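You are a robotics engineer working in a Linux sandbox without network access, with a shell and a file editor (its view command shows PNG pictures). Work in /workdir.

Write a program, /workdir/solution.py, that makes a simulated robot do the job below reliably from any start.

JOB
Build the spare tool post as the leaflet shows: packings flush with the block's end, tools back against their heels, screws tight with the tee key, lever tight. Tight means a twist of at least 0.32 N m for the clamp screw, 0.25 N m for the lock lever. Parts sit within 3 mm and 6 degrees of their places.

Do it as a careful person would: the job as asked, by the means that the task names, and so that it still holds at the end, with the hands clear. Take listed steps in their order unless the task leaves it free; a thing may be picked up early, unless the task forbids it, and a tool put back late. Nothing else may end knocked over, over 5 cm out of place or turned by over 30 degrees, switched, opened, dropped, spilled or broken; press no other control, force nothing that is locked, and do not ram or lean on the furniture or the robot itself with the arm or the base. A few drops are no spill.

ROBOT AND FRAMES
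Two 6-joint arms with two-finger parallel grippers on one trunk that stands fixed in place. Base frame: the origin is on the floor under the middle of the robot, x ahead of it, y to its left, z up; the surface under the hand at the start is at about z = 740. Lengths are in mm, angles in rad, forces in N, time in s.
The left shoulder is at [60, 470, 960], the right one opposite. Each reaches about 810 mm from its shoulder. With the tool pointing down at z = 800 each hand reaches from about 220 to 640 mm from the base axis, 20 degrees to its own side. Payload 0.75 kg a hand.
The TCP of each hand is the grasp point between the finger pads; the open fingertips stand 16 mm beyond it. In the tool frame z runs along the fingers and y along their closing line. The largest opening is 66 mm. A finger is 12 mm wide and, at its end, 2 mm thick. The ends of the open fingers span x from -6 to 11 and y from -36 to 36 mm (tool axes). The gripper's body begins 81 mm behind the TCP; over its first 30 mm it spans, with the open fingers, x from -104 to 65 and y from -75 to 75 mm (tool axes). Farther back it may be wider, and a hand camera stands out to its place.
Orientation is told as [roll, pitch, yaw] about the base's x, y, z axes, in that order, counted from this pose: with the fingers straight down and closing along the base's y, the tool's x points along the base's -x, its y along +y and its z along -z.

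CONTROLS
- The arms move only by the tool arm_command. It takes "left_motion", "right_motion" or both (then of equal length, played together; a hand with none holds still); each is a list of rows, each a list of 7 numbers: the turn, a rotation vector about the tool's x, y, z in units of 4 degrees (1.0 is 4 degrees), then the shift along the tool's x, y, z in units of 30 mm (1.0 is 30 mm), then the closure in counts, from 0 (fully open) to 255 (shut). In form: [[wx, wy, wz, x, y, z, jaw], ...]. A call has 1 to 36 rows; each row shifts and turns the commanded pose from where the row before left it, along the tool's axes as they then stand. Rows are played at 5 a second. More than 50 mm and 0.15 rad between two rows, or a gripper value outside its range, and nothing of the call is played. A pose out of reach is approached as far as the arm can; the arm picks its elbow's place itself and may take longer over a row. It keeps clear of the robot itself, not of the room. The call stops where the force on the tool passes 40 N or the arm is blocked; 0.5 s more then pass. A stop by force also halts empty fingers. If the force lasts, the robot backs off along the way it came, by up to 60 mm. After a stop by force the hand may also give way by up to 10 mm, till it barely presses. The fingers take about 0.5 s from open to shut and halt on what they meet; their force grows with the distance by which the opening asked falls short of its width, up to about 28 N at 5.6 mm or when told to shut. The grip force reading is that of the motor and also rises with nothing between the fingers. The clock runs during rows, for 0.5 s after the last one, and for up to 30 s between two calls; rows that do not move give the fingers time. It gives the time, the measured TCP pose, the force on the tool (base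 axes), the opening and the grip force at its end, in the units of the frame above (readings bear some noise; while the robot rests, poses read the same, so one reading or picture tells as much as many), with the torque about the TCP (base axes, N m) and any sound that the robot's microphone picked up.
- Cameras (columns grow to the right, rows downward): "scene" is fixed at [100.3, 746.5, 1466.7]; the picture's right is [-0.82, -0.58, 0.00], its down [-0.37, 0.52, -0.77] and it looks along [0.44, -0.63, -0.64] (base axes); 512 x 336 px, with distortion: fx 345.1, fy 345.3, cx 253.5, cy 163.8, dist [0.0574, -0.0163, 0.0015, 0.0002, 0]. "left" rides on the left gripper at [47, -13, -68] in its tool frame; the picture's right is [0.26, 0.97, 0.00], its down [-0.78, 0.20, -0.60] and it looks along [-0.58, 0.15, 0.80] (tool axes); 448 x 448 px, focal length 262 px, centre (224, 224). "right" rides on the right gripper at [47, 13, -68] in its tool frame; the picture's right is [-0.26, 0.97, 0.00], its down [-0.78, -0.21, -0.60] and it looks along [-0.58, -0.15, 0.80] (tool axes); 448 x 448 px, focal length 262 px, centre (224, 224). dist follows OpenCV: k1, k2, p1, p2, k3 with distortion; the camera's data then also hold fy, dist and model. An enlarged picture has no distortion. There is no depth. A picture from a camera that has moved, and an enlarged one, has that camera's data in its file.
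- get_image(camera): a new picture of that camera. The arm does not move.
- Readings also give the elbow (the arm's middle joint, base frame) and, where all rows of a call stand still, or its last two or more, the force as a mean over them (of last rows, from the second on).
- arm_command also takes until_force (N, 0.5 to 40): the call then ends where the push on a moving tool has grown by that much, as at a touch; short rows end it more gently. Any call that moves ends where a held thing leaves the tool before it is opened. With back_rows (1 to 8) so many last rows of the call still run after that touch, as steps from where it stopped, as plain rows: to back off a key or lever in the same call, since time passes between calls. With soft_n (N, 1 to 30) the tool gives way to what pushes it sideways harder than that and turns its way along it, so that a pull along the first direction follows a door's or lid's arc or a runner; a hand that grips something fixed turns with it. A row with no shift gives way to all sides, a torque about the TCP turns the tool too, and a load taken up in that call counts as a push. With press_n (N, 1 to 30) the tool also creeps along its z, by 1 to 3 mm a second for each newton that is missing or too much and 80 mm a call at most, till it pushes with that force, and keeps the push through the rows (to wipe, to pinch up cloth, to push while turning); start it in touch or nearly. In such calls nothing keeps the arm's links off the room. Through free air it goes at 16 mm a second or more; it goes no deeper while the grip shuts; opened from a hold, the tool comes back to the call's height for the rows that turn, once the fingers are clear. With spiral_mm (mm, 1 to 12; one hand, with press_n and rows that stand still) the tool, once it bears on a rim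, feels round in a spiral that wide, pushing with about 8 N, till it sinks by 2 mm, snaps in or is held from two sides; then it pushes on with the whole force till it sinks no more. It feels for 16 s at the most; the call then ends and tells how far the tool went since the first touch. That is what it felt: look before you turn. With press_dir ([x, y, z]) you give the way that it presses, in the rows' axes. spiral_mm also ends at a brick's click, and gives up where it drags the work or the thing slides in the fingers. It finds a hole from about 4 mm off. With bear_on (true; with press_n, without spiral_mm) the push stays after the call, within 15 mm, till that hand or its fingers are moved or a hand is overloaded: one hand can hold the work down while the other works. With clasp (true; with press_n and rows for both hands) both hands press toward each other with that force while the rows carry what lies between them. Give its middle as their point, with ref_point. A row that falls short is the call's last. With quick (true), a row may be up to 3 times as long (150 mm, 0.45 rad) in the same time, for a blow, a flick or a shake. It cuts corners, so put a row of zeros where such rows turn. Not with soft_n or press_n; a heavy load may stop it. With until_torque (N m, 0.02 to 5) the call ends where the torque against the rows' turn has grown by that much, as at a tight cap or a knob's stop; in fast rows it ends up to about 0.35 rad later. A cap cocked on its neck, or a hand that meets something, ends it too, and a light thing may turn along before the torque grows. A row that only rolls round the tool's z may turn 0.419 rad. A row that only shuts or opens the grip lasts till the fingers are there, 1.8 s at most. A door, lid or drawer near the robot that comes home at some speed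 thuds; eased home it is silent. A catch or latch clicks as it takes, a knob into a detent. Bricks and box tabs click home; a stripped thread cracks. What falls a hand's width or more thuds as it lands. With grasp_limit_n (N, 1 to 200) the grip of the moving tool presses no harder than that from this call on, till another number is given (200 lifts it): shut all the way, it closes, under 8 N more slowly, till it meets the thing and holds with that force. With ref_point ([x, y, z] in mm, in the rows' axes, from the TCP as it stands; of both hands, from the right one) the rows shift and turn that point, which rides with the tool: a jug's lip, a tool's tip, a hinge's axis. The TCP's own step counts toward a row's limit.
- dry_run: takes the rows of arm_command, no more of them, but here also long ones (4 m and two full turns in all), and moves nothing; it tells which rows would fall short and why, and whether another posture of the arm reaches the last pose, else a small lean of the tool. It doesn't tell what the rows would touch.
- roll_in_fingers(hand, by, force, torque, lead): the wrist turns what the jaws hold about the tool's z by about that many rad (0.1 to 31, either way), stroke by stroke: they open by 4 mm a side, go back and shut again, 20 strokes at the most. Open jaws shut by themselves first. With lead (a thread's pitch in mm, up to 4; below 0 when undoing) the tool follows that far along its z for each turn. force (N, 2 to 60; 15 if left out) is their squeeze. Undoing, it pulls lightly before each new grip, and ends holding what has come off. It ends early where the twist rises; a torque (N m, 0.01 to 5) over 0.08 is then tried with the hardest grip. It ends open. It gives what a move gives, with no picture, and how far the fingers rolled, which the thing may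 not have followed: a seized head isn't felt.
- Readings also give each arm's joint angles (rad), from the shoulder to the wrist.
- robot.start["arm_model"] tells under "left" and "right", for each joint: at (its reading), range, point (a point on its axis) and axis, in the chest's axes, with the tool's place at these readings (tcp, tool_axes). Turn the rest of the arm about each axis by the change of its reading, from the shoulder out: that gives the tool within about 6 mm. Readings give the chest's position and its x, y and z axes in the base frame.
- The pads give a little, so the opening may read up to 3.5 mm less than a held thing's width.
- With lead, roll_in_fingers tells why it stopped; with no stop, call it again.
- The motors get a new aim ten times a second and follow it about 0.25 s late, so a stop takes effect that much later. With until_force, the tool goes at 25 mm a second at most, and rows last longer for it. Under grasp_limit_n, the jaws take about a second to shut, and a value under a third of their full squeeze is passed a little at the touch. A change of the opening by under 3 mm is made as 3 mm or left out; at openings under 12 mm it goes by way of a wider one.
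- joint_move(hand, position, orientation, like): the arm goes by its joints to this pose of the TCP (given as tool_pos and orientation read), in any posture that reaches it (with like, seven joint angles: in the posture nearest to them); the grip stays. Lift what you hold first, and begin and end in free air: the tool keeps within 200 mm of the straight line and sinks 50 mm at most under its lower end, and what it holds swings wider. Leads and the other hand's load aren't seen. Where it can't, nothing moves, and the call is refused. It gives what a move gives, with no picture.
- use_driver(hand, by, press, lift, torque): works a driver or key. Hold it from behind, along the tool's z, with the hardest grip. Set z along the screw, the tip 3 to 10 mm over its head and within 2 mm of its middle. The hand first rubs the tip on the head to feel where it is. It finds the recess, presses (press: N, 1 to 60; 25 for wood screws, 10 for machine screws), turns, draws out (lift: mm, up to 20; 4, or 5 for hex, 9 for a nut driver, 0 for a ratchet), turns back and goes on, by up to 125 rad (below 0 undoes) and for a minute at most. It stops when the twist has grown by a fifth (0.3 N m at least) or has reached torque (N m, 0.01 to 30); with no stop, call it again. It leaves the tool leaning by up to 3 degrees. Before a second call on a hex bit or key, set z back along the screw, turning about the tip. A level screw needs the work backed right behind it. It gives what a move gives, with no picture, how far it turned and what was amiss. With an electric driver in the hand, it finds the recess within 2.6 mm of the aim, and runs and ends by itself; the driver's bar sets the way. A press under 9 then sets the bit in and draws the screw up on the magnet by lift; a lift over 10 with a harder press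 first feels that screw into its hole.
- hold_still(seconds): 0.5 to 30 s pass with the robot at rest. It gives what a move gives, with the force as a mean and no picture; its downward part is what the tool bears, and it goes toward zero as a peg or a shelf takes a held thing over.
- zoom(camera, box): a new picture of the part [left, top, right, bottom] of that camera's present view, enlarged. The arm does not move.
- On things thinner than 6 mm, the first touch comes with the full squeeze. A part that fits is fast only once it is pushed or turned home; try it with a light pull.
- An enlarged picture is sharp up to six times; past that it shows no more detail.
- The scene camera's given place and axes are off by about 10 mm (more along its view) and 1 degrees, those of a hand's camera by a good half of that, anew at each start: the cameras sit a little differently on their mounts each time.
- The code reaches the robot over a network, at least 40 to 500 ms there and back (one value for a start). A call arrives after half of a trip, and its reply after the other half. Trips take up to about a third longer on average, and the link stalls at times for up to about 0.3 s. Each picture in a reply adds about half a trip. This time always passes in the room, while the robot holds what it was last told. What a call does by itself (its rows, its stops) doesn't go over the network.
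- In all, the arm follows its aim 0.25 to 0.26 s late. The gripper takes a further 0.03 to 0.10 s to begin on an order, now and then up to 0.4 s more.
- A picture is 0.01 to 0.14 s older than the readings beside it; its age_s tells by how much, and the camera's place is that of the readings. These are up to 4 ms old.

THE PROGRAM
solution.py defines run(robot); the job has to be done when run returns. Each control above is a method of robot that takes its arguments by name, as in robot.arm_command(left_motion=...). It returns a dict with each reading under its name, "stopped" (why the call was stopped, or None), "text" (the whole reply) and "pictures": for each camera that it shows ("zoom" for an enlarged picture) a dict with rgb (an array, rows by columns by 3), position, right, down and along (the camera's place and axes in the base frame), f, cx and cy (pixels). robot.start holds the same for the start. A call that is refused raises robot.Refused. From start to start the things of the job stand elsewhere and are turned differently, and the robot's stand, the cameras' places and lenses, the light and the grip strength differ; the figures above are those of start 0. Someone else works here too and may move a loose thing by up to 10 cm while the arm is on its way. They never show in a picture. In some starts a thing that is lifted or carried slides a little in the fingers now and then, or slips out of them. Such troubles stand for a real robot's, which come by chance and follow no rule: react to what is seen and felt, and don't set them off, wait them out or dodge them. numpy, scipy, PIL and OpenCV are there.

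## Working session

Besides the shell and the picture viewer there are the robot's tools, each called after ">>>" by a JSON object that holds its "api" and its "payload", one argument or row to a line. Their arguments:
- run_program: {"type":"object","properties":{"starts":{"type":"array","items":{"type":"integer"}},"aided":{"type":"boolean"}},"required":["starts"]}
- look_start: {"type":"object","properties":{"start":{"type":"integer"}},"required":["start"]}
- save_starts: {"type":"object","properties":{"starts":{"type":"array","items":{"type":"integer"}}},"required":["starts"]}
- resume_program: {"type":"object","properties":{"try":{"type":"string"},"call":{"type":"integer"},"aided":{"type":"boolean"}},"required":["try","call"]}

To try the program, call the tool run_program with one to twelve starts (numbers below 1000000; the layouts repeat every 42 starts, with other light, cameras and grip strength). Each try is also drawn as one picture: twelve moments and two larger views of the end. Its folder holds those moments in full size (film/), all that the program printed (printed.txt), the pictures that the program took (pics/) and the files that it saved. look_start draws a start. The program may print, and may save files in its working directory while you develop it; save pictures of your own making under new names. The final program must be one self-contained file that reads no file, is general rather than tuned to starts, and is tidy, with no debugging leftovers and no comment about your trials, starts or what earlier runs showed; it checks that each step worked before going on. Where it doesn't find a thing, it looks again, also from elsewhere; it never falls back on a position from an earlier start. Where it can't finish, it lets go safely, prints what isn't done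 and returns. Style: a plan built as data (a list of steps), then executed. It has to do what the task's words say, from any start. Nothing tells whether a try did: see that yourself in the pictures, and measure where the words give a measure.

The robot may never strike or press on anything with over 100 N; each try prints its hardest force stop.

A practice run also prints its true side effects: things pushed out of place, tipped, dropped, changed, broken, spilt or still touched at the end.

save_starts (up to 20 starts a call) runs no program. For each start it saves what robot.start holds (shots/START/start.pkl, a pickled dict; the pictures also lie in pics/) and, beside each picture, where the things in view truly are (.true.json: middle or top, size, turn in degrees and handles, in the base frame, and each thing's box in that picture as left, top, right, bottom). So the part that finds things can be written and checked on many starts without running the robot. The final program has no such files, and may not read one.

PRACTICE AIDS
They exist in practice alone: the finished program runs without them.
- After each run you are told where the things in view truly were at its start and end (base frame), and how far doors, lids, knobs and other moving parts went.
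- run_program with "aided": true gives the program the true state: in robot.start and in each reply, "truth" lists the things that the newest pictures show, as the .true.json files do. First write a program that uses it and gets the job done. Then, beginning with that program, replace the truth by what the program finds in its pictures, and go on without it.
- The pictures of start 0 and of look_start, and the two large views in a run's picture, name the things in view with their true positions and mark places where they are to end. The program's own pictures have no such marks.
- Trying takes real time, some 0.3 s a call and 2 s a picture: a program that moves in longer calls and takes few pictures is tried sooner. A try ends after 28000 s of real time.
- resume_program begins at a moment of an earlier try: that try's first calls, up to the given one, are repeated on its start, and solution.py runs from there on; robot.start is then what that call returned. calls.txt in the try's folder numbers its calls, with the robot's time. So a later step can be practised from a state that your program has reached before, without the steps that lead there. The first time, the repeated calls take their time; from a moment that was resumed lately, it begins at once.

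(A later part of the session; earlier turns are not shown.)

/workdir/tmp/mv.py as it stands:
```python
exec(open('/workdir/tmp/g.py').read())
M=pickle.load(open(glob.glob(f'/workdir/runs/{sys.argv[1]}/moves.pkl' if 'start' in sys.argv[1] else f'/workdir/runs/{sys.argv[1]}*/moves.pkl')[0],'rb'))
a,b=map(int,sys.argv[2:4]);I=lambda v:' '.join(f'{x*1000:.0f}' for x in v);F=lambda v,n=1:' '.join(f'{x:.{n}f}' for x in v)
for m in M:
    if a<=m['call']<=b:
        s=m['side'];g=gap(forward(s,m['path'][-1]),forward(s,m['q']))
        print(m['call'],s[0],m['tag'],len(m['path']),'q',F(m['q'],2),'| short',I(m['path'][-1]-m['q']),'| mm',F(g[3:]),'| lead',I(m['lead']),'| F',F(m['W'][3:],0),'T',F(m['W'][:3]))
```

```bash
cd /workdir; python tmp/mv.py 061_start42 585 790 | grep " l " | cut -c1-150 | head -40; echo;  python tmp/mv.py 061_start54 600 740 | grep " r " | cut -c1-150 | awk 'NR%3==0' | head -40; sed -n '600,612p' runs/061_start42/calls.txt
```

```text
586 l  1 q 0.71 0.80 1.03 0.04 0.84 2.81 | short -0 2 -1 -2 -4 -4 | mm 1.0 -0.3 -0.6 | lead 1 5 -2 1 2 2 | F -7 6 -1 T -0.1 -0.1 0.0
587 l  1 q 0.71 0.80 1.03 0.03 0.84 2.80 | short -1 -6 0 3 -1 2 | mm 0.5 -0.3 3.8 | lead 1 6 -2 0 1 1 | F -3 2 -2 T -0.1 -0.2 0.0
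589 l  3 q 0.70 0.69 1.13 0.04 0.85 2.80 | short -1 1 -13 -2 8 -1 | mm 1.9 -0.5 3.6 | lead 1 5 -2 1 2 2 | F 2 -1 0 T 0.1 0.1 -0.0
593 l  41 q 0.77 0.73 1.02 -0.17 0.97 -1.06 | short 0 -0 4 -4 -9 4 | mm 0.7 -0.2 -0.6 | lead 1 5 -2 1 2 2 | F 0 -2 0 T 0.1 0.1 0.0
594 l  5 q 0.76 0.82 0.98 -0.18 0.93 -1.06 | short 0 -4 -1 2 -1 1 | mm 0.2 -0.8 3.1 | lead 1 5 -2 1 2 2 | F 8 -6 1 T 0.2 0.1 0.0
595 l  1 q 0.76 0.83 0.98 -0.18 0.91 -1.06 | short 0 2 -9 -2 -0 1 | mm 1.6 -1.3 2.2 | lead 1 4 -2 1 2 2 | F -2 3 -1 T -0.1 -0.1 -0.1
596 l  1 q 0.76 0.83 0.98 -0.19 0.91 -1.06 | short -1 0 3 1 -4 0 | mm -0.0 0.1 -1.1 | lead 1 4 -2 1 2 3 | F -1 0 -1 T -0.1 -0.1 -0.0
597 l  1 q 0.76 0.83 0.98 -0.19 0.90 -1.05 | short -0 -2 -2 2 1 -2 | mm 0.2 -0.4 1.6 | lead 1 4 -1 1 1 3 | F -6 6 -2 T -0.1 -0.2 -0.0
598 l  1 q 0.77 0.83 0.97 -0.19 0.91 -1.05 | short -1 -0 3 -0 -2 1 | mm 0.2 0.8 -0.8 | lead 1 4 -1 2 1 2 | F 7 -8 0 T 0.1 0.1 0.1
599 l  1 q 0.76 0.83 0.97 -0.17 0.91 -1.06 | short -0 1 -5 -4 0 3 | mm 1.5 -0.0 1.3 | lead 1 4 -1 2 1 2 | F -5 5 -2 T -0.1 -0.2 -0.0
601 l  1 q 0.76 0.83 0.97 -0.17 0.92 0.16 | short -0 0 2 -7 -1 2 | mm 0.5 1.0 -0.5 | lead 1 4 -1 0 1 3 | F 8 -7 1 T 0.1 0.1 0.0
602 l  1 q 0.76 0.83 0.97 -0.18 0.92 0.16 | short 1 -2 1 -4 -4 3 | mm 0.5 -0.5 1.1 | lead 1 4 -1 -1 1 4 | F 0 -1 -1 T 0.1 0.0 0.0
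605 l  1 q 0.76 0.83 0.97 -0.18 0.92 0.16 | short 0 0 -1 3 -6 -2 | mm 0.2 -1.4 0.5 | lead 1 3 -1 -2 1 4 | F -2 2 -0 T 0.1 0.0 -0.0
606 l  1 q 0.76 0.83 0.97 -0.18 0.92 0.16 | short -0 0 0 -4 1 6 | mm 0.4 0.6 -0.2 | lead 1 3 -1 -1 -1 4 | F -5 4 -1 T -0.2 -0.1 -0.1
609 l  3 q 0.78 0.73 1.05 -0.18 0.95 0.17 | short 1 -2 -5 1 2 -6 | mm 0.3 -1.0 2.8 | lead 1 3 -1 -2 -1 5 | F -2 2 -2 T -0.1 -0.1 -0.1
613 l inspect 16 q 0.16 -0.17 1.90 0.03 1.39 0.04 | short -3 -3 4 3 -3 -5 | mm -0.5 0.3 -0.1 | lead 1 3 -1 -2 -1 5 | F 1 0 -2 T -0.1 -0.2 -0.0
630 l gauge 15 q 0.97 0.28 1.88 -1.35 0.36 1.67 | short -1 -1 1 4 1 -7 | mm 0.1 0.8 -0.2 | lead 0 3 0 -2 -1 4 | F 4 -6 -0 T 0.1 0.0 0.1
645 l  16 q 0.15 -0.18 1.92 0.03 1.38 0.03 | short 1 9 -10 -2 5 2 | mm 1.9 -0.3 0.2 | lead -0 2 1 -1 -1 2 | F -2 -0 -1 T -0.0 0.0 -0.0
689 l gauge 14 q 0.57 0.31 1.91 1.59 0.34 -1.82 | short 2 0 -2 -29 -6 33 | mm -0.3 0.2 -1.1 | lead 0 5 -2 -1 -0 3 | F 4 -2 -0 T 0.1 -0.0 0.0
713 l gauge 29 q 1.05 0.16 2.08 -1.53 0.42 1.92 | short -4 2 -9 39 0 -45 | mm 2.0 0.6 0.4 | lead 1 5 -2 -4 -1 6 | F -0 -2 -1 T 0.1 -0.1 0.1
746 l gauge 6 q 1.29 0.58 1.40 -1.03 1.11 1.81 | short -2 5 -13 6 9 -13 | mm 1.4 -0.3 1.0 | lead -0 5 -5 -1 -1 3 | F 0 -4 -1 T 0.1 -0.0 0.1
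760 l set_down 17 q 0.14 -0.17 1.91 0.04 1.37 0.01 | short 11 -5 -2 -8 10 21 | mm -2.3 -1.5 1.9 | lead -1 6 -8 0 1 -0 | F 6 -2 3 T 0.1 0.2 -0.0
768 l inspect 18 q 1.00 0.85 0.90 0.03 1.36 -0.57 | short -5 19 -34 3 19 -2 | mm 3.1 -1.3 -0.8 | lead 2 5 -8 -2 4 3 | F -4 6 -1 T 0.1 0.0 0.0
770 l inspect 11 q 0.98 0.86 0.89 0.03 1.37 0.60 | short -3 3 -7 -1 4 2 | mm 1.8 0.4 0.3 | lead 1 8 -11 -1 7 2 | F 2 -5 1 T 0.2 0.1 -0.0
772 l take 18 q 0.78 0.61 1.79 1.15 0.48 -1.71 | short 1 -3 -5 -31 -2 36 | mm 1.0 0.3 1.2 | lead 0 9 -13 -1 7 3 | F 2 -3 -1 T 0.1 -0.1 0.1
775 l take 5 q 0.82 0.71 1.70 1.17 0.43 -1.69 | short -0 -5 3 -15 -1 17 | mm -0.1 1.4 0.8 | lead 0 8 -14 -4 7 6 | F 3 -4 -3 T 0.0 0.0 -0.0
776 l take 1 q 0.82 0.71 1.70 1.17 0.44 -1.69 | short 0 1 -0 -22 -7 25 | mm 0.9 1.7 -1.5 | lead 0 7 -13 -5 7 9 | F -1 0 0 T -0.0 -0.1 0.1
777 l take 1 q 0.82 0.70 1.70 1.16 0.43 -1.68 | short 1 0 1 -13 -1 13 | mm -0.5 0.9 -1.0 | lead 0 7 -13 -8 6 12 | F 1 -1 -1 T 0.0 0.0 -0.1
778 l take 1 q 0.82 0.70 1.70 1.16 0.44 -1.68 | short -0 0 2 -18 -8 18 | mm 0.9 2.0 -1.7 | lead 0 7 -13 -11 6 15 | F 1 -1 -0 T 0.0 0.1 -0.1
779 l take 1 q 0.82 0.70 1.70 1.15 0.44 -1.66 | short 0 0 0 -12 0 11 | mm -0.4 0.9 -0.8 | lead 0 7 -13 -14 4 18 | F -1 1 -1 T -0.1 0.2 -0.1
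780 l take 1 q 0.82 0.70 1.70 1.14 0.44 -1.66 | short -1 0 1 -11 0 14 | mm -0.1 1.1 -0.9 | lead 0 7 -13 -17 4 20 | F 1 -0 -0 T -0.1 0.2 -0.1
781 l take 1 q 0.82 0.73 1.69 1.16 0.43 -1.67 | short -1 -4 4 3 -2 1 | mm 0.4 0.8 1.1 | lead 0 7 -13 -20 4 20 | F -0 -1 -3 T 0.0 -0.2 0.1
782 l take 1 q 0.82 0.73 1.69 1.15 0.42 -1.66 | short 0 -0 -0 -4 1 3 | mm -0.1 0.2 -0.1 | lead -0 6 -12 -19 3 20 | F -1 1 -2 T 0.0 -0.1 0.1
784 l take 6 q 0.82 0.62 1.69 0.99 0.48 -1.49 | short -0 3 2 1 -1 9 | mm -0.7 1.0 -2.5 | lead -0 6 -12 -20 3 20 | F 4 -3 -2 T 0.0 0.1 -0.1
786 l  47 q 0.61 0.70 1.25 0.49 0.46 2.51 | short 2 2 4 -3 -0 9 | mm -1.6 -0.4 -2.6 | lead -0 6 -12 -20 3 20 | F -2 1 -0 T 0.1 0.1 -0.0
790 l  3 q 0.61 0.71 1.28 0.56 0.43 2.45 | short -0 1 -0 -7 6 10 | mm -0.8 0.7 -1.8 | lead -0 6 -12 -20 3 20 | F 1 -1 -2 T -0.1 -0.1 0.0

606 r  3 q 0.56 0.89 1.21 1.64 0.76 1.21 | short -2 4 0 -15 -9 16 | mm 1.2 -2.2 -5.5 | lead 3 -2 -3 2 8 1 | F 2 1 -2 T -0.1 -0.1 -0.1
609 r  1 q 0.57 0.89 1.21 1.61 0.75 1.23 | short -0 0 1 -11 -5 14 | mm 0.3 -0.9 -2.0 | lead 3 -1 -3 -6 3 9 | F 3 1 -2 T 0.1 0.1 0.1
614 r  1 q 0.57 0.89 1.21 1.62 0.75 1.21 | short -0 -1 1 -3 -6 5 | mm 0.9 -0.6 -0.3 | lead 3 -1 -3 -9 1 12 | F 4 1 -2 T 0.0 0.0 0.2
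617 r  1 q 0.56 0.89 1.21 1.61 0.75 1.22 | short -1 0 2 11 -3 -10 | mm 1.2 -0.5 -0.2 | lead 3 -2 -3 -11 -1 15 | F -5 -3 -0 T -0.1 -0.1 -0.2
620 r  1 q 0.56 0.90 1.22 1.64 0.75 1.18 | short 0 0 2 0 -4 4 | mm 0.0 -0.3 -1.4 | lead 2 -2 -3 -8 -2 12 | F 1 0 -2 T 0.1 0.0 0.2
623 r  1 q 0.56 0.91 1.22 1.66 0.75 1.16 | short -0 1 0 -3 0 2 | mm -0.3 -0.3 -1.0 | lead 2 -2 -3 -8 -2 12 | F 0 0 -1 T 0.0 0.1 0.0
634 r  45 q 0.78 0.74 1.07 0.01 0.73 -1.55 | short 0 8 -16 -1 19 1 | mm 0.1 0.2 -0.8 | lead 2 -2 -3 -8 -2 12 | F 5 5 1 T -0.2 0.1 -0.0
638 r  1 q 0.78 0.88 0.93 0.01 0.73 -2.77 | short -0 0 -7 1 8 -1 | mm 0.2 0.1 1.6 | lead 2 1 -6 -6 2 9 | F 1 -0 -1 T 0.0 -0.0 0.0
644 r  1 q 0.77 0.87 0.93 0.02 0.73 -2.77 | short -0 1 -2 1 3 -1 | mm -0.3 -0.1 -0.4 | lead 2 2 -8 -5 7 8 | F 6 5 0 T -0.2 0.2 0.0
649 r  1 q 0.78 0.87 0.95 0.02 0.72 -2.77 | short 1 1 -1 -3 -1 4 | mm 0.1 0.3 -0.3 | lead 2 2 -8 -5 10 8 | F 1 0 -2 T 0.2 -0.1 -0.0
655 r  1 q 0.77 0.87 0.95 0.02 0.71 -2.77 | short 0 -1 1 1 1 -1 | mm -0.5 0.0 -0.1 | lead 3 3 -10 -6 12 8 | F 6 6 -0 T -0.2 0.2 0.0
664 r  12 q 0.78 0.75 1.06 0.01 0.74 -1.55 | short 0 -0 -2 -1 0 -0 | mm 0.4 0.3 1.0 | lead 3 3 -10 -6 13 7 | F 6 7 1 T -0.1 0.3 -0.0
667 r  1 q 0.78 0.89 0.92 0.00 0.73 -1.54 | short -0 0 -3 7 6 -3 | mm -0.7 0.3 0.4 | lead 3 3 -11 -5 11 6 | F 2 0 -1 T 0.1 -0.1 -0.0
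676 r  3 q 0.78 0.74 1.08 0.02 0.72 -2.77 | short 0 8 -9 -3 0 2 | mm 1.4 1.1 -1.3 | lead 3 3 -12 -3 13 6 | F -4 -5 -2 T 0.1 -0.2 -0.0
681 r  1 q 0.78 0.89 0.93 0.01 0.72 -2.24 | short 1 -0 -2 -1 5 1 | mm -0.7 0.3 0.5 | lead 2 4 -12 -3 12 6 | F 7 7 -0 T -0.2 0.2 0.0
691 r  1 q 0.78 0.89 0.92 0.02 0.73 -2.77 | short -0 1 -2 -1 -0 2 | mm 0.4 0.1 -0.0 | lead 2 3 -12 -4 13 6 | F 4 4 -0 T -0.1 0.2 0.0
700 r inspect 11 q 0.50 0.16 2.00 0.02 0.98 -0.59 | short 4 -0 7 2 2 -2 | mm -3.3 0.1 -1.6 | lead 3 2 -11 -4 11 6 | F -1 -1 -0 T 0.1 -0.2 0.0
706 r take 1 q 0.20 0.58 1.98 0.72 0.95 0.39 | short 1 -4 1 -7 -1 10 | mm -0.2 -0.6 0.8 | lead 4 -4 -7 -2 9 7 | F -5 -2 0 T 0.0 -0.1 -0.1
709 r take 1 q 0.21 0.59 1.99 0.73 0.93 0.39 | short 1 -0 11 9 -11 -5 | mm -2.2 0.2 -1.8 | lead 7 -5 -5 -5 5 10 | F -3 -4 6 T -0.0 0.1 0.0
712 r take 1 q 0.21 0.59 1.99 0.73 0.93 0.39 | short 2 5 3 2 -2 -0 | mm -1.8 0.5 -2.1 | lead 8 -5 -1 -3 -1 9 | F -4 -4 7 T -0.1 0.1 -0.1
717 r set_down 4 q 0.88 0.76 1.49 0.58 0.59 2.03 | short -2 3 -4 -11 7 7 | mm 0.8 -1.5 -1.3 | lead 6 -3 -2 -5 2 11 | F 4 4 -1 T -0.1 0.2 0.1
722 r inspect 19 q 0.98 0.79 0.96 0.01 1.40 0.62 | short -3 6 -10 5 9 -4 | mm 0.8 -0.1 -0.1 | lead 6 -2 -3 -8 3 13 | F -2 -4 -1 T 0.2 -0.2 -0.0
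740 r gauge 15 q 0.55 0.64 0.99 0.56 1.05 -0.92 | short -2 3 -1 1 0 3 | mm 1.0 -0.9 -1.6 | lead 6 1 -10 -5 9 11 | F 0 -1 -2 T 0.1 -0.2 -0.1
600 1646.0 s arm_command
601 1648.1 s arm_command
602 1650.3 s arm_command
603 1655.9 s arm_command
604 1661.2 s arm_command
605 1663.5 s arm_command
606 1665.6 s arm_command
607 1671.2 s arm_command
608 1676.8 s arm_command
609 1679.5 s arm_command
610 1682.6 s arm_command
611 1683.4 s zoom
612 1684.4 s zoom
```

```bash
cd /workdir && wc -l src/* && cat build.sh && cat src/1_math.py src/3_parts.py
```

```text
   150 src/1_math.py
   304 src/2_vision.py
   158 src/3_parts.py
   145 src/4_find.py
   260 src/5_arm.py
   282 src/6_cell.py
   177 src/7_grasp.py
   419 src/8_handle.py
   355 src/9_turn.py
   179 src/9_zplan.py
   102 src/dev.py
  2531 total
#!/bin/bash
cd /workdir
if [ "$1" = final ]; then cat src/[0-9]_*.py > solution.py; else cat src/[0-9]_*.py src/dev.py "$@" > solution.py; fi
python -c "import ast;ast.parse(open('solution.py').read())" && wc -l solution.py
"""Builds the spare tool post as its leaflet shows.

The hand cameras find every thing by fitting a model of its edges to the pictures.  The bolted
slide serves as the gauge that the arms are calibrated on.  Poses are 4 x 4 matrices in the base
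frame, lengths are in mm and angles in rad.
"""
import contextlib
import functools
import itertools
from dataclasses import dataclass, field

import cv2
import numpy as np
from scipy.optimize import least_squares
from scipy.spatial import ConvexHull, KDTree
from scipy.spatial.transform import Rotation

DEG = np.pi / 180
TABLE = 740.0
X, Y, Z = np.eye(3)


class Trouble(Exception):
    """A step did not go as planned."""


class Stop(Trouble):
    """An arm met a force or a torque that ended its move."""


class Unreachable(Trouble):
    """No hand can get at a thing."""


class Missing(Trouble):
    """A thing is not seen where it should be."""


class Slip(Trouble):
    """The fingers lost what they held."""


# ---------------------------------------------------------------- rigid motions

def at(x=0.0, y=0.0, z=0.0):
    return np.array([[1, 0, 0, x], [0, 1, 0, y], [0, 0, 1, z], [0, 0, 0, 1.0]])


def rx(a):
    c, s = np.cos(a), np.sin(a)
    return np.array([[1, 0, 0, 0], [0, c, -s, 0], [0, s, c, 0], [0, 0, 0, 1]])


def ry(a):
    c, s = np.cos(a), np.sin(a)
    return np.array([[c, 0, s, 0], [0, 1, 0, 0], [-s, 0, c, 0], [0, 0, 0, 1]])


def rz(a):
    c, s = np.cos(a), np.sin(a)
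    return np.array([[c, -s, 0, 0], [s, c, 0, 0], [0, 0, 1, 0], [0, 0, 0, 1]])


def pose(axes, place=(0, 0, 0)):
    T = at(*place)
    T[:3, :3] = axes[:3, :3]
    return T


def twist(step):
    """The pose given by a rotation vector followed by a shift."""
    return pose(cv2.Rodrigues(np.array(step[:3], float))[0], step[3:])


def inv(T):
    return pose(T.T, -T[:3, 3] @ T[:3, :3])


def apply(T, points):
    return np.asarray(points, float) @ T[:3, :3].T + T[:3, 3]


def length(v):
    return np.linalg.norm(v, axis=-1)


def unit(v):
    return v / (length(v)[..., None] + 1e-12)


def wrap(a, period=2 * np.pi):
    return (a + period / 2) % period - period / 2


def heading(v):
    return np.arctan2(v[1], v[0])


def lean(T):
    """The angle between a pose's z and the vertical."""
    return np.arccos(np.clip(T[2, 2], -1, 1))


def gap(A, B):
    """The rotation vector and the shift, in base axes, that take pose B to pose A."""
    R = A[:3, :3] @ B[:3, :3].T
    v, c = np.array([R[2, 1] - R[1, 2], R[0, 2] - R[2, 0], R[1, 0] - R[0, 1]]) / 2, (R.trace() - 1) / 2
    v = unit(v) * np.arctan2(length(v), c) if c > -0.99 else Rotation.from_matrix(R).as_rotvec()
    return np.concatenate([v, A[:3, 3] - B[:3, 3]])


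def nudge(T, step):
    """Turns a pose about its own origin and shifts it, both in base axes."""
    return pose(twist(step) @ T, T[:3, 3] + step[3:])


def about(point, T):
    """The turn T, made about a point."""
    return at(*point) @ T @ at(*-np.asarray(point, float))


def turns(n):
    return [rz(2 * np.pi * k / n) for k in range(n)]


def swept(T, angles):
    """The motions that turn clockwise about a pose's z by these angles."""
    return [T @ rz(-angle) @ inv(T) for angle in angles]


def along(z, place=(0, 0, 0)):
    """A pose whose z points along the given direction."""
    z = unit(np.asarray(z, float))
    x = unit(np.cross(Y if abs(z[1]) < 0.9 else X, z))
    return pose(np.stack([x, np.cross(z, x), z], 1), place)


def between(A, B, step=15.0, turn=0.1):
    """Poses on the straight way from A (left out) to B."""
    d = gap(B, A)
    n = int(max(length(d[3:]) / step, length(d[:3]) / turn)) + 1
    return [nudge(A, d * k / n) for k in range(1, n + 1)]


def belief(degrees, mm, axes=np.eye(4)):
    """The information matrix of a pose known to within these spreads along the given axes."""
    spread = np.concatenate([DEG * np.ones(3) * degrees, np.ones(3) * mm])
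    R = np.kron(np.eye(2), axes[:3, :3])
    return R @ np.diag(spread ** -2.0) @ R.T


# ---------------------------------------------------------------- the things of the job

STUD_TOP = 96.7
SLIDE_HEIGHT = 53.6
PIN = np.array([-19.0, 0, 0])
PACKING_PLACES = [rz(turn) @ at(-13, 21.3, 9.7) for turn in (0, np.pi)]
ON_PACKING = at(16, 0, 5)
HANDLE = at(10, 0, 21.5) @ ry(-19 * DEG)
SCREW_HOLES = [np.array([x, y, 42.0]) for x in (-14.1, 14.1) for y in (21.3, -21.3)]


def slide_shape():
    s = Shape().box((-36, -108, -25), (36, 42, 0)).box((-29, -116.3, -46.1), (29, 47.4, -25))
    s.box((-62.2, -130.4, -SLIDE_HEIGHT), (62.2, 62.2, -46.1))
    s.rod((0, 0, 0), (0, 0, STUD_TOP - 0.8), 4.76, rims=[0]).rim((0, 0, STUD_TOP), 4)
    s.rod(PIN, PIN + 14 * Z, 3, rims=[0]).rim(PIN + 15 * Z, 2.3)
    s.rod((0, -118.8, -13), (0, -130.8, -13), 17).rod((0, -130.8, -13), (0, -140, -13), 24.4)
    for x, y in itertools.product((-50.3, 50.3), (50.4, -118.8)):
        s.rod((x, y, -46.1), (x, y, -40.6), 6.2)
    return s.hull(list(itertools.product((-22, 22), (-140, -166), (-35, 9))))


def block_shape():
    s = Shape().box((-26, -28, 0), (26, 28, 9.7)).box((-26, -28, 31.3), (26, 28, 42))
    s.box((-26, -14.5, 9.7), (26, 14.5, 31.3), edges='xz').rim((0, 0, 42), 10.3)
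    for hole in SCREW_HOLES:
        s.rim(hole, 4.7)
    return s


def with_nose(s):
    s.prism([(35.4, 6), (48.8, 6), (45.8, 1.4), (35.4, -2.8)], 9.4, 12)
    return s.prism([(35.4, 6), (48, 6), (45, 1.2), (35.4, -5.6)], 1.9, 9.4)


def lever_shape():
    s = Shape().rod((0, 0, 0), (0, 0, 27.6), 15).rim((0, 0, 18.2), 15).rim((0, 0, 0), 6.5)
    s.hull(np.concatenate([15 * circle(16) + 27.6 * Z, 10.5 * circle(16) + 30.9 * Z])).rim(30.9 * Z, 10.5)
    return s.rod(*apply(HANDLE, [0 * X, 62 * X]), 4.4, rims=[])


def key_shape():
    s, hexagon = Shape().rounded_box((-36, -7, 89.5), (36, 7, 106), 3.2, 'red'), 3.46 * circle(6)
    for corner in hexagon:
        s.line(corner, corner + 89.5 * Z)
    return s.line(*hexagon, hexagon[0]).hull(np.concatenate([hexagon, hexagon + 89.5 * Z]))


def screw_block_shape():
    s = Shape().box((-85, -22, 0), (85, 22, 22), 'wood')
    for x in (-66, -22, 22, 66):
        s.rim((x, 0, 22), 4.5)
    return s


SHAPES = {
    'slide': slide_shape(),
    'sleeve': Shape().rod((0, 0, 0), (0, 0, 48), 9, 'bronze').rim(48 * Z, 6.24),
    'ring': Shape().rod((0, 0, 0), (0, 0, 8), 27).rim(8 * Z, 10.3).rim(PIN + 8 * Z, 4.9),
    'block': block_shape(),
    'packing': Shape().box((-39, -6, 0), (39, 6, 5), 'brass').box((-39, -6, 5), (-32, 6, 17), 'brass'),
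    'tool': with_nose(Shape().box((-48, -6, 0), (-17.5, 6, 12), 'green').box((-17.5, -6, 0), (35.4, 6, 12))),
    'screw': Shape().rod(22 * Z, 30 * Z, 6.5, 'dark').rod((0, 0, 0), 22 * Z, 3.7, 'dark', [0]).rim(30 * Z, 3.5),
    'collar': Shape().rod((0, 0, 0), (0, 0, 28), 12).rim(28 * Z, 6.4),
    'washer': Shape().rod((0, 0, 0), (0, 0, 5), 14, 'brass').rim(5 * Z, 6.4),
    'lever': lever_shape(),
    'key': key_shape(),
    'key block': Shape().box((-32, -32, 0), (32, 32, 34), 'wood').rim(34 * Z, 4.5),
    'peg': Shape().box((-22, -22, 0), (22, 22, 11.7), 'wood').rod(11.7 * Z, 20 * Z, 8, 'wood', rims=[]),
    'screw block': screw_block_shape(),
    'rest': (Shape().box((-42, -22, 0), (42, -12.4, 14)).box((-42, 12.4, 0), (42, 22, 14))
             .box((-42, -12.4, 0), (42, 12.4, 5.4))),
    'leaflet': (Shape().box((-96, -210, 0), (96, 210, 3))
                .hull([(x + d, y, z) for x, z in ((-96, 0), (-10, 265)) for y in (-210, 210) for d in (0, 8)])),
}
PIN_HOLE = Shape().rim(PIN + 8 * Z, 4.9)
NOSE = with_nose(Shape().box((-48, -6, 0), (35.4, 6, 12), edges=''))


def resting(kind, turn, raised=0.0):
    """A way to lie on the table, with the shape's middle over the origin."""
    corners = apply(turn, SHAPES[kind].corners)
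    return at(*-apply(turn, SHAPES[kind].middle)[:2], raised - corners[:, 2].min()) @ turn


UPRIGHT, QUARTER = np.eye(4), np.pi / 2
LIES = {kind: [resting(kind, *way) for way in ways] for kind, ways in {
    'leaflet': [[UPRIGHT]], 'screw block': [[UPRIGHT]], 'key block': [[UPRIGHT]], 'peg': [[UPRIGHT]],
    'block': [[UPRIGHT], [ry(QUARTER)], [rx(QUARTER)], [rx(np.pi)]],
    'ring': [[UPRIGHT]], 'rest': [[UPRIGHT]],
    'key': [[UPRIGHT, 6], [rx(QUARTER + 2 * DEG)]],
    'tool': [[UPRIGHT], [ry(-QUARTER)]],
    'lever': [[ry(9 * DEG) @ rx(QUARTER)], [ry(9 * DEG) @ rx(-QUARTER)], [UPRIGHT], [ry(-14 * DEG) @ rx(np.pi)]],
    'packing': [[UPRIGHT], [rx(QUARTER)], [rx(-QUARTER)], [UPRIGHT, 7], [ry(0.3)], [ry(-0.3)],
                [ry(9.5 * DEG) @ rx(np.pi)], [ry(-QUARTER)]],
    'sleeve': [[UPRIGHT], [ry(QUARTER)]],
    'collar': [[UPRIGHT], [ry(QUARTER)]],
    'washer': [[UPRIGHT, 20], [UPRIGHT]],
    'screw': [[ry(83 * DEG)], [UPRIGHT, 6]],
}.items()}
ONLY_AFTER_A_FALL = {'block': (1, 2, 3), 'tool': (1,), 'lever': (3,), 'packing': (6, 7)}
COUNTS = {'packing': 2, 'tool': 2, 'screw': 4}
WEIGHTS = {'block': 5.7, 'lever': 1.7, 'ring': 1.2, 'tool': 1.0}


# ---------------------------------------------------------------- the gripper, in its tool frame

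TIP = np.array([2.9, 0, 16.0])
FINGER = [[(8, 0, 16), (-2.1, 0, 16), (7.5, 2.2, 16), (-2.1, 2.2, 16),
           (17, 4.9, -30), (-18.5, 4.5, -30), (17, 21.8, -30), (-18.5, 21.8, -30)],
          [(17, 4.9, -30), (-18.5, 4.5, -30), (17, 21.8, -30), (-18.5, 21.8, -30)]
          + list(itertools.product((29, -25), (6, 24), (-45, -55)))
          + list(itertools.product((17, -22), (6, 26), [-81]))]
FINGER_EDGES = [[(16.53, 4.95, -30), (7.98, 0, 16), (-2.11, 0, 16), (-23.67, 5.88, -45)],
                [(7.51, 2.18, 16), (16.96, 21.79, -30)],
                [(8.27, 4.95, -35), (1.26, 1.98, -1.43), (-13.58, 5.88, -45)]]
BODY = [((-28, -75, -116), (28, 75, -81)), ((-30, -30, -215), (30, 30, -116)),
        ((-104, -28, -175), (-28, 28, -98)), ((28, -27, -92), (66, 27, -62))]
HAND_BALLS = np.array([(-45, 0, -135, 75), (0, 45, -100, 45), (0, -45, -100, 45), (40, 0, -77, 40),
                       (0, 0, -50, 55), (0, 0, -5, 40)])
OPEN = 66.0


def both_fingers(corners, opening):
    return [(np.array(corners) + opening / 2 * Y) * [1, side, 1] for side in (-1, 1)]


@functools.lru_cache(None)
def finger_shape(opening):
    s = Shape()
    for piece in FINGER:
        for corners in both_fingers(piece, opening):
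            s.hull(corners)
    return s


@functools.lru_cache(None)
def gripper_shape(opening):
    s = Shape()
    s.solids += finger_shape(opening).solids
    for low, high in BODY:
        s.box(low, high)
    return s


def finger_outline(opening):
    s = Shape()
    for edge in FINGER_EDGES:
        for corners in both_fingers(edge, opening):
            s.line(*corners)
    return s


def tool_axes(azimuth, tilt=0.0, roll=0.0):
    """The fingers point down, then tilt so that they point toward the azimuth; the camera is behind them."""
    return rz(azimuth) @ ry(np.pi - tilt) @ rz(roll)
```

```bash
cd /workdir && cat src/5_arm.py
```

```text
# ---------------------------------------------------------------- the arms

SIDES = {'left': -1, 'right': 1}
RANGES = np.array([[-3.0, 3.0], [-1.7, 1.15], [0.64, 2.9], [-2.9, 2.9], [0.2, 2.1], [-2.95, 2.95]])
STOPS = np.array([[-3.03, 3.03], [-1.8, 1.2], [0.61, 3.08], [-3.03, 3.03], [0.1, 2.18], [-3.03, 3.03]])
READING_OFFSETS = np.array([0, -1.4, 0.9, 0, -0.2, 0]) / 1000
DROOP = np.array([0, 54, 16, 40, 40, 0]) / 1e6
YIELD = np.array([0, 6, 2, 16, 16, 16]) / 1e6
FRICTION = np.array([2, 10.5, 6.5, 3, 4, 2.5]) / 1000
TRUNK_FRONT, TRUNK_TOP = 182, 843
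UPPER_ARM, CROOK = np.hypot(60, 300), np.arctan2(60, 300)


def shoulder(side):
    return np.array([60, -470 * SIDES[side], 960.0])


def links(side, q):
    s = SIDES[side]
    steps = [at(*shoulder(side)) @ rz(s * q[0]), ry(q[1]), at(60, 0, 300) @ ry(q[2]),
             at(z=300) @ rz(s * q[3]), ry(q[4]), rz(s * q[5]) @ at(z=200)]
    return np.array(list(itertools.accumulate(steps, np.matmul)))


def forward(side, q):
    return links(side, q)[-1]


def jacobian(side, q, point=(0, 0, 0)):
    """How the tool turns, and a point of the tool frame moves, with each joint."""
    L = links(side, q)
    axes = np.where(np.array([1, 0, 0, 1, 0, 1])[:, None], SIDES[side] * L[:, :3, 2], L[:, :3, 1])
    return np.concatenate([axes.T, np.cross(axes, apply(L[-1], point) - L[:, :3, 3]).T])


def elbow_angle(side, T):
    """The elbow's angle at one tool pose or many; a pose that is too far gives a straight elbow."""
    reach = length(T[..., :3, 3] - 200 * T[..., :3, 2] - shoulder(side))
    return CROOK + np.arccos(np.clip((reach ** 2 - UPPER_ARM ** 2 - 300 ** 2) / (600 * UPPER_ARM), -1, 1))


def inverse(side, T):
    """The joint angles of one tool pose or many."""
    s, wrist = SIDES[side], (T[..., :3, 3] - 200 * T[..., :3, 2] - shoulder(side)).T
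    bend = elbow_angle(side, T) - CROOK
    lift = np.arctan2(np.hypot(*wrist[:2]), wrist[2]) - np.arctan2(300 * np.sin(bend), UPPER_ARM + 300 * np.cos(bend))
    forearm = Rotation.from_euler('ZY', np.transpose([heading(wrist), lift + bend]))
    x, y, z = (forearm.inv().as_matrix() @ T[..., :3, :3]).T
    return np.transpose([s * heading(wrist), lift - CROOK, bend + CROOK, s * heading(z),
                         np.arccos(np.clip(z[2], -1, 1)), s * np.arctan2(y[2], -x[2])])


def trunk_gap(T):
    """The gap between the gripper, at one pose or many, and the robot's trunk."""
    poses, skin = T.reshape(-1, 4, 4), gripper_shape(OPEN).skin[0][::12]
    gaps, near = np.full(len(poses), 100.0), poses[:, 0, 3] - 200 * poses[:, 0, 2].clip(0) < TRUNK_FRONT + 170
    x, z = (poses[near, k, :3] @ skin.T + poses[near, k, 3:] for k in (0, 2))
    gaps[near] = np.maximum(x - TRUNK_FRONT, z - TRUNK_TOP).min(1)
    return gaps.reshape(T.shape[:-2])


def leverage(side, q):
    """The lever of the hand's weight about each joint."""
    return jacobian(side, q, (0, 0, -100))[5]


def camera_pose(picture):
    axes = np.stack([picture['right'], picture['down'], picture['along']], 1)
    return pose(Rotation.from_matrix(axes).as_matrix(), picture['position'])


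class Arm:
    """One arm.  It leads each joint's command by that joint's droop and friction."""

    def __init__(self, robot, side):
        self.robot, self.side, self.twin = robot, side, None
        self.errors = np.zeros(14)
        self.lead, self.band = np.zeros(6), np.zeros(6)
        self.jaw, self.held, self.grasp, self.width = 0.0, None, None, 0.0
        self.command, self.rows, self.goal, self.directions = None, [], None, None
        self.jolted, self.way_out = False, None
        self.read(robot.start)
        self.lens = inv(forward(side, self.q)) @ camera_pose(robot.start['pictures'][side])

    def read(self, reply):
        side, self.reply = self.side, reply
        told = pose(Rotation.from_euler('xyz', reply[side + '_orientation']).as_matrix() @ ry(np.pi)[:3, :3],
                    reply[side + '_tool_pos'])
        q = np.delete(reply[side + '_joint angles'], 2) + READING_OFFSETS
        J, trust = jacobian(side, q), belief(0.06, 0.12)
        self.q = q + np.linalg.solve(J.T @ trust @ J + np.eye(6) / 0.0007 ** 2, J.T @ trust @ gap(told, forward(side, q)))
        self.opening = reply[side + '_opening']

    def true_pose(self, q, errors=None):
        """Where the fingers truly are at these readings: joint offsets, sag, and the fingers' seat."""
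        e = self.errors if errors is None else errors
        sag = np.array([0, e[6], e[7], 0, 0, 0]) * leverage(self.side, q) / 500
        return forward(self.side, q + e[:6] + sag) @ twist(e[8:])

    @property
    def pose(self):
        return self.true_pose(self.q)

    def joints(self, T):
        """The readings at which the fingers truly are at T."""
        q = inverse(self.side, T @ inv(twist(self.errors[8:]))) - self.errors[:6]
        return q - np.array([0, *self.errors[6:8], 0, 0, 0]) * leverage(self.side, q) / 500

    def leeway(self, T):
        """How far the joints are from the ends of their ranges, and from the trunk, at one tool pose or many."""
        q = inverse(self.side, T) - self.errors[:6]
        return np.minimum(np.minimum(q - RANGES[:, 0], RANGES[:, 1] - q).min(-1), trunk_gap(T) / 400)

    def azimuth(self, point):
        return heading(np.subtract(point[:2], shoulder(self.side)[:2]))

    def balls(self, q):
        """Balls that cover the forearm and the hand: their centres and radii."""
        L = links(self.side, q)
        forearm = np.c_[np.linspace(L[2, :3, 3], L[3, :3, 3], 6), np.full(6, 50)]
        return np.concatenate([forearm, np.c_[apply(L[-1], HAND_BALLS[:, :3]), HAND_BALLS[:, 3]]])

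    def aim(self, q, directions):
        """The commanded pose that holds the joints at q while they turn in these directions."""
        droop = DROOP * leverage(self.side, q)
        if self.held:
            centre = apply(self.held.in_hand, self.held.shape.middle)
            droop += YIELD * WEIGHTS.get(self.held.kind, 0.5) * jacobian(self.side, q, centre)[5]
        friction = FRICTION + 0.42 * abs(droop) + self.band
        return forward(self.side, np.clip(q + droop + self.lead + directions * friction, *STOPS.T))

    def queue(self, *poses):
        """Adds the rows that lead to these commanded poses."""
        for T in poses:
            for piece in between(self.command, T, 48, 0.145):
                d = gap(inv(self.command) @ piece, np.eye(4))
                self.rows.append([*d[:3] / (4 * DEG), *d[3:] / 30, self.jaw])
                self.command = piece

    def trace(self, path):
        """Adds the rows that run through these joint readings."""
        path = np.array([self.goal if self.rows else self.q, *path])
        if abs(np.diff(path, axis=0)).max() > 1.0:
            raise Trouble(f'the {self.side} wrist would have to swing round')
        directions = np.clip(np.diff(path, axis=0) / 0.0004, -1, 1)
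        self.queue(*[self.aim(q, d) for q, d in zip(path, [directions[0], *directions])])
        self.goal, self.directions = path[-1], directions[-1]

    def send(self, **options):
        """Plays the rows."""
        rows, self.rows = self.rows, []
        for k in range(0, len(rows), 36):
            self.read(self.robot.arm_command(**{self.side + '_motion': rows[k:k + 36]}, **options))
            self.twin.read(self.reply)
            if why := self.reply['stopped'] or 'out of reach' in self.reply['text'] and 'a pose is out of reach':
                self.command, self.jolted = forward(self.side, self.q), True
                with contextlib.suppress(self.robot.Refused):
                    self.wake(self.pose)
                raise (Slip if 'left the tool' in why else Stop)(f'the {self.side} arm was stopped: {why}')

    def follow(self, path, free=True):
        """Runs through joint readings and rests in the middle of the friction's band, where nothing creeps."""
        for _ in range(3):
            self.trace(path)
            self.queue(self.command, self.command, self.aim(self.goal, 0))
            try:
                self.send()
                break
            except Slip:
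                self.check_hold()
                path = path[length(path - self.q).argmin():]
        if free and abs(self.goal - self.q).max() > 0.06:
            raise Trouble(f'the {self.side} arm does not get where it is sent')
        if free:
            short = np.clip(self.goal - self.q, -0.012, 0.012)
            self.lead = np.clip(self.lead + 0.25 * short * abs(self.directions), -0.02, 0.02)
            self.band = np.clip(self.band + 0.06 * short * self.directions, -0.003, 0.004)

    def arrive(self, path):
        """Follows a path through free air to a pose that the hand can come back to."""
        self.way_out = None
        self.follow(path)
        self.way_out = self.pose

    def line(self, *poses, step=15.0, turn=0.1):
        """Joint readings on straight lines through true poses, from where the rows end."""
        first = self.true_pose(self.goal) if self.rows else self.pose
        return [self.joints(T) for A, B in zip([first, *poses], poses) for T in between(A, B, step, turn)]

    def glide(self, *poses, step=15.0, turn=0.1, free=True):
        self.follow(self.line(*poses, step=step, turn=turn), free)

    def check_hold(self):
        if self.held and not -4.5 < self.opening - self.width < 4:
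            lost, self.held = self.held, None
            raise Slip(f'the {lost.kind} is not in the fingers')

    def roll(self, angle):
        """Adds rows that turn only the last joint."""
        n = int(abs(angle) / 0.36) + 1
        self.rows += [[0, 0, angle / n / (4 * DEG), 0, 0, 0, self.jaw] for _ in range(n + 1)]
        self.rows[-1][2], self.command = 0, self.command @ rz(angle)

    def settle(self, T, point=TIP, sideways=0.6, height=1.0, tries=5, free=True):
        """Small corrections, with as few of the large joints as will do, until a tool point is in place."""
        learned = self.lead, self.band
        for _ in range(tries):
            error = gap(T @ at(*point), self.pose @ at(*point))
            if length(error[3:5]) < sideways and abs(error[5]) < height and length(error[:3]) < 0.8 * DEG:
                break
            J, trust = jacobian(self.side, self.q, point), belief(0.4, (sideways / 2, sideways / 2, height / 2))
            choices = []
            for moving in itertools.product((0, 1), repeat=3):
                K = J * [*moving, 1, 1, 1]
                step = np.linalg.solve(K.T @ trust @ K + np.eye(6) / 0.02 ** 2, K.T @ trust @ error)
                left = error - K @ step
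                choices.append((left @ trust @ left + 3 * sum(moving), step))
            self.follow([self.q + min(choices, key=lambda c: c[0])[1]], free)
        if length(gap(T @ at(*point), self.pose @ at(*point))[3:]) > 3.5:
            self.lead, self.band = learned

    def set_jaw(self, opening):
        """Takes effect with the next move."""
        self.jaw = float(np.clip(255 * (1 - opening / OPEN), 0, 255))

    def grip(self, opening, **options):
        self.set_jaw(opening)
        self.queue(self.command, self.command)
        self.send(**options)

    def wake(self, T):
        """Sets the commanded pose anew, by a move of the joints."""
        q = self.joints(T)
        command = self.aim(q, 0)
        angles = Rotation.from_matrix((command @ ry(np.pi))[:3, :3]).as_euler('xyz')
        self.read(self.robot.joint_move(hand=self.side, position=command[:3, 3], orientation=angles,
                                        like=np.insert(q, 2, 0)))
        self.command, self.jolted = command, False

    def looking(self, point, distance, azimuth, tilt, roll=0.0, pixel=(0, -0.3)):
        """The tool pose that shows a point in the part of the picture that the fingers leave free."""
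        camera = tool_axes(azimuth, tilt, roll) @ self.lens
        return pose(camera, point - distance * unit(camera[:3, :3] @ [*pixel, 1])) @ inv(self.lens)

    def view(self, points=None, margin=1.25):
        """A new picture, enlarged round the points if there are any."""
        box = None
        if points is not None:
            P = apply(inv(self.pose @ self.lens), points)
            u = np.clip(224 + 262.3 * P[:, :2] / np.maximum(P[:, 2:], 10), 0, 448)
            size = int(np.clip(margin * np.ptp(u, axis=0).max() + 8, 76, 448))
            corner = np.clip((u.min(0) + u.max(0) - size) / 2, 0, 448 - size).astype(int).tolist()
            box = corner + [c + size for c in corner] if size < 400 else None
        reply = self.robot.zoom(camera=self.side, box=box) if box else self.robot.get_image(camera=self.side)
        picture = reply['pictures']['zoom' if box else self.side]
        view = View(picture, self.pose @ self.lens, [(finger_shape(round(self.opening)), self.pose)])
        view.arm, view.q = self, self.q.copy()
        return view
```

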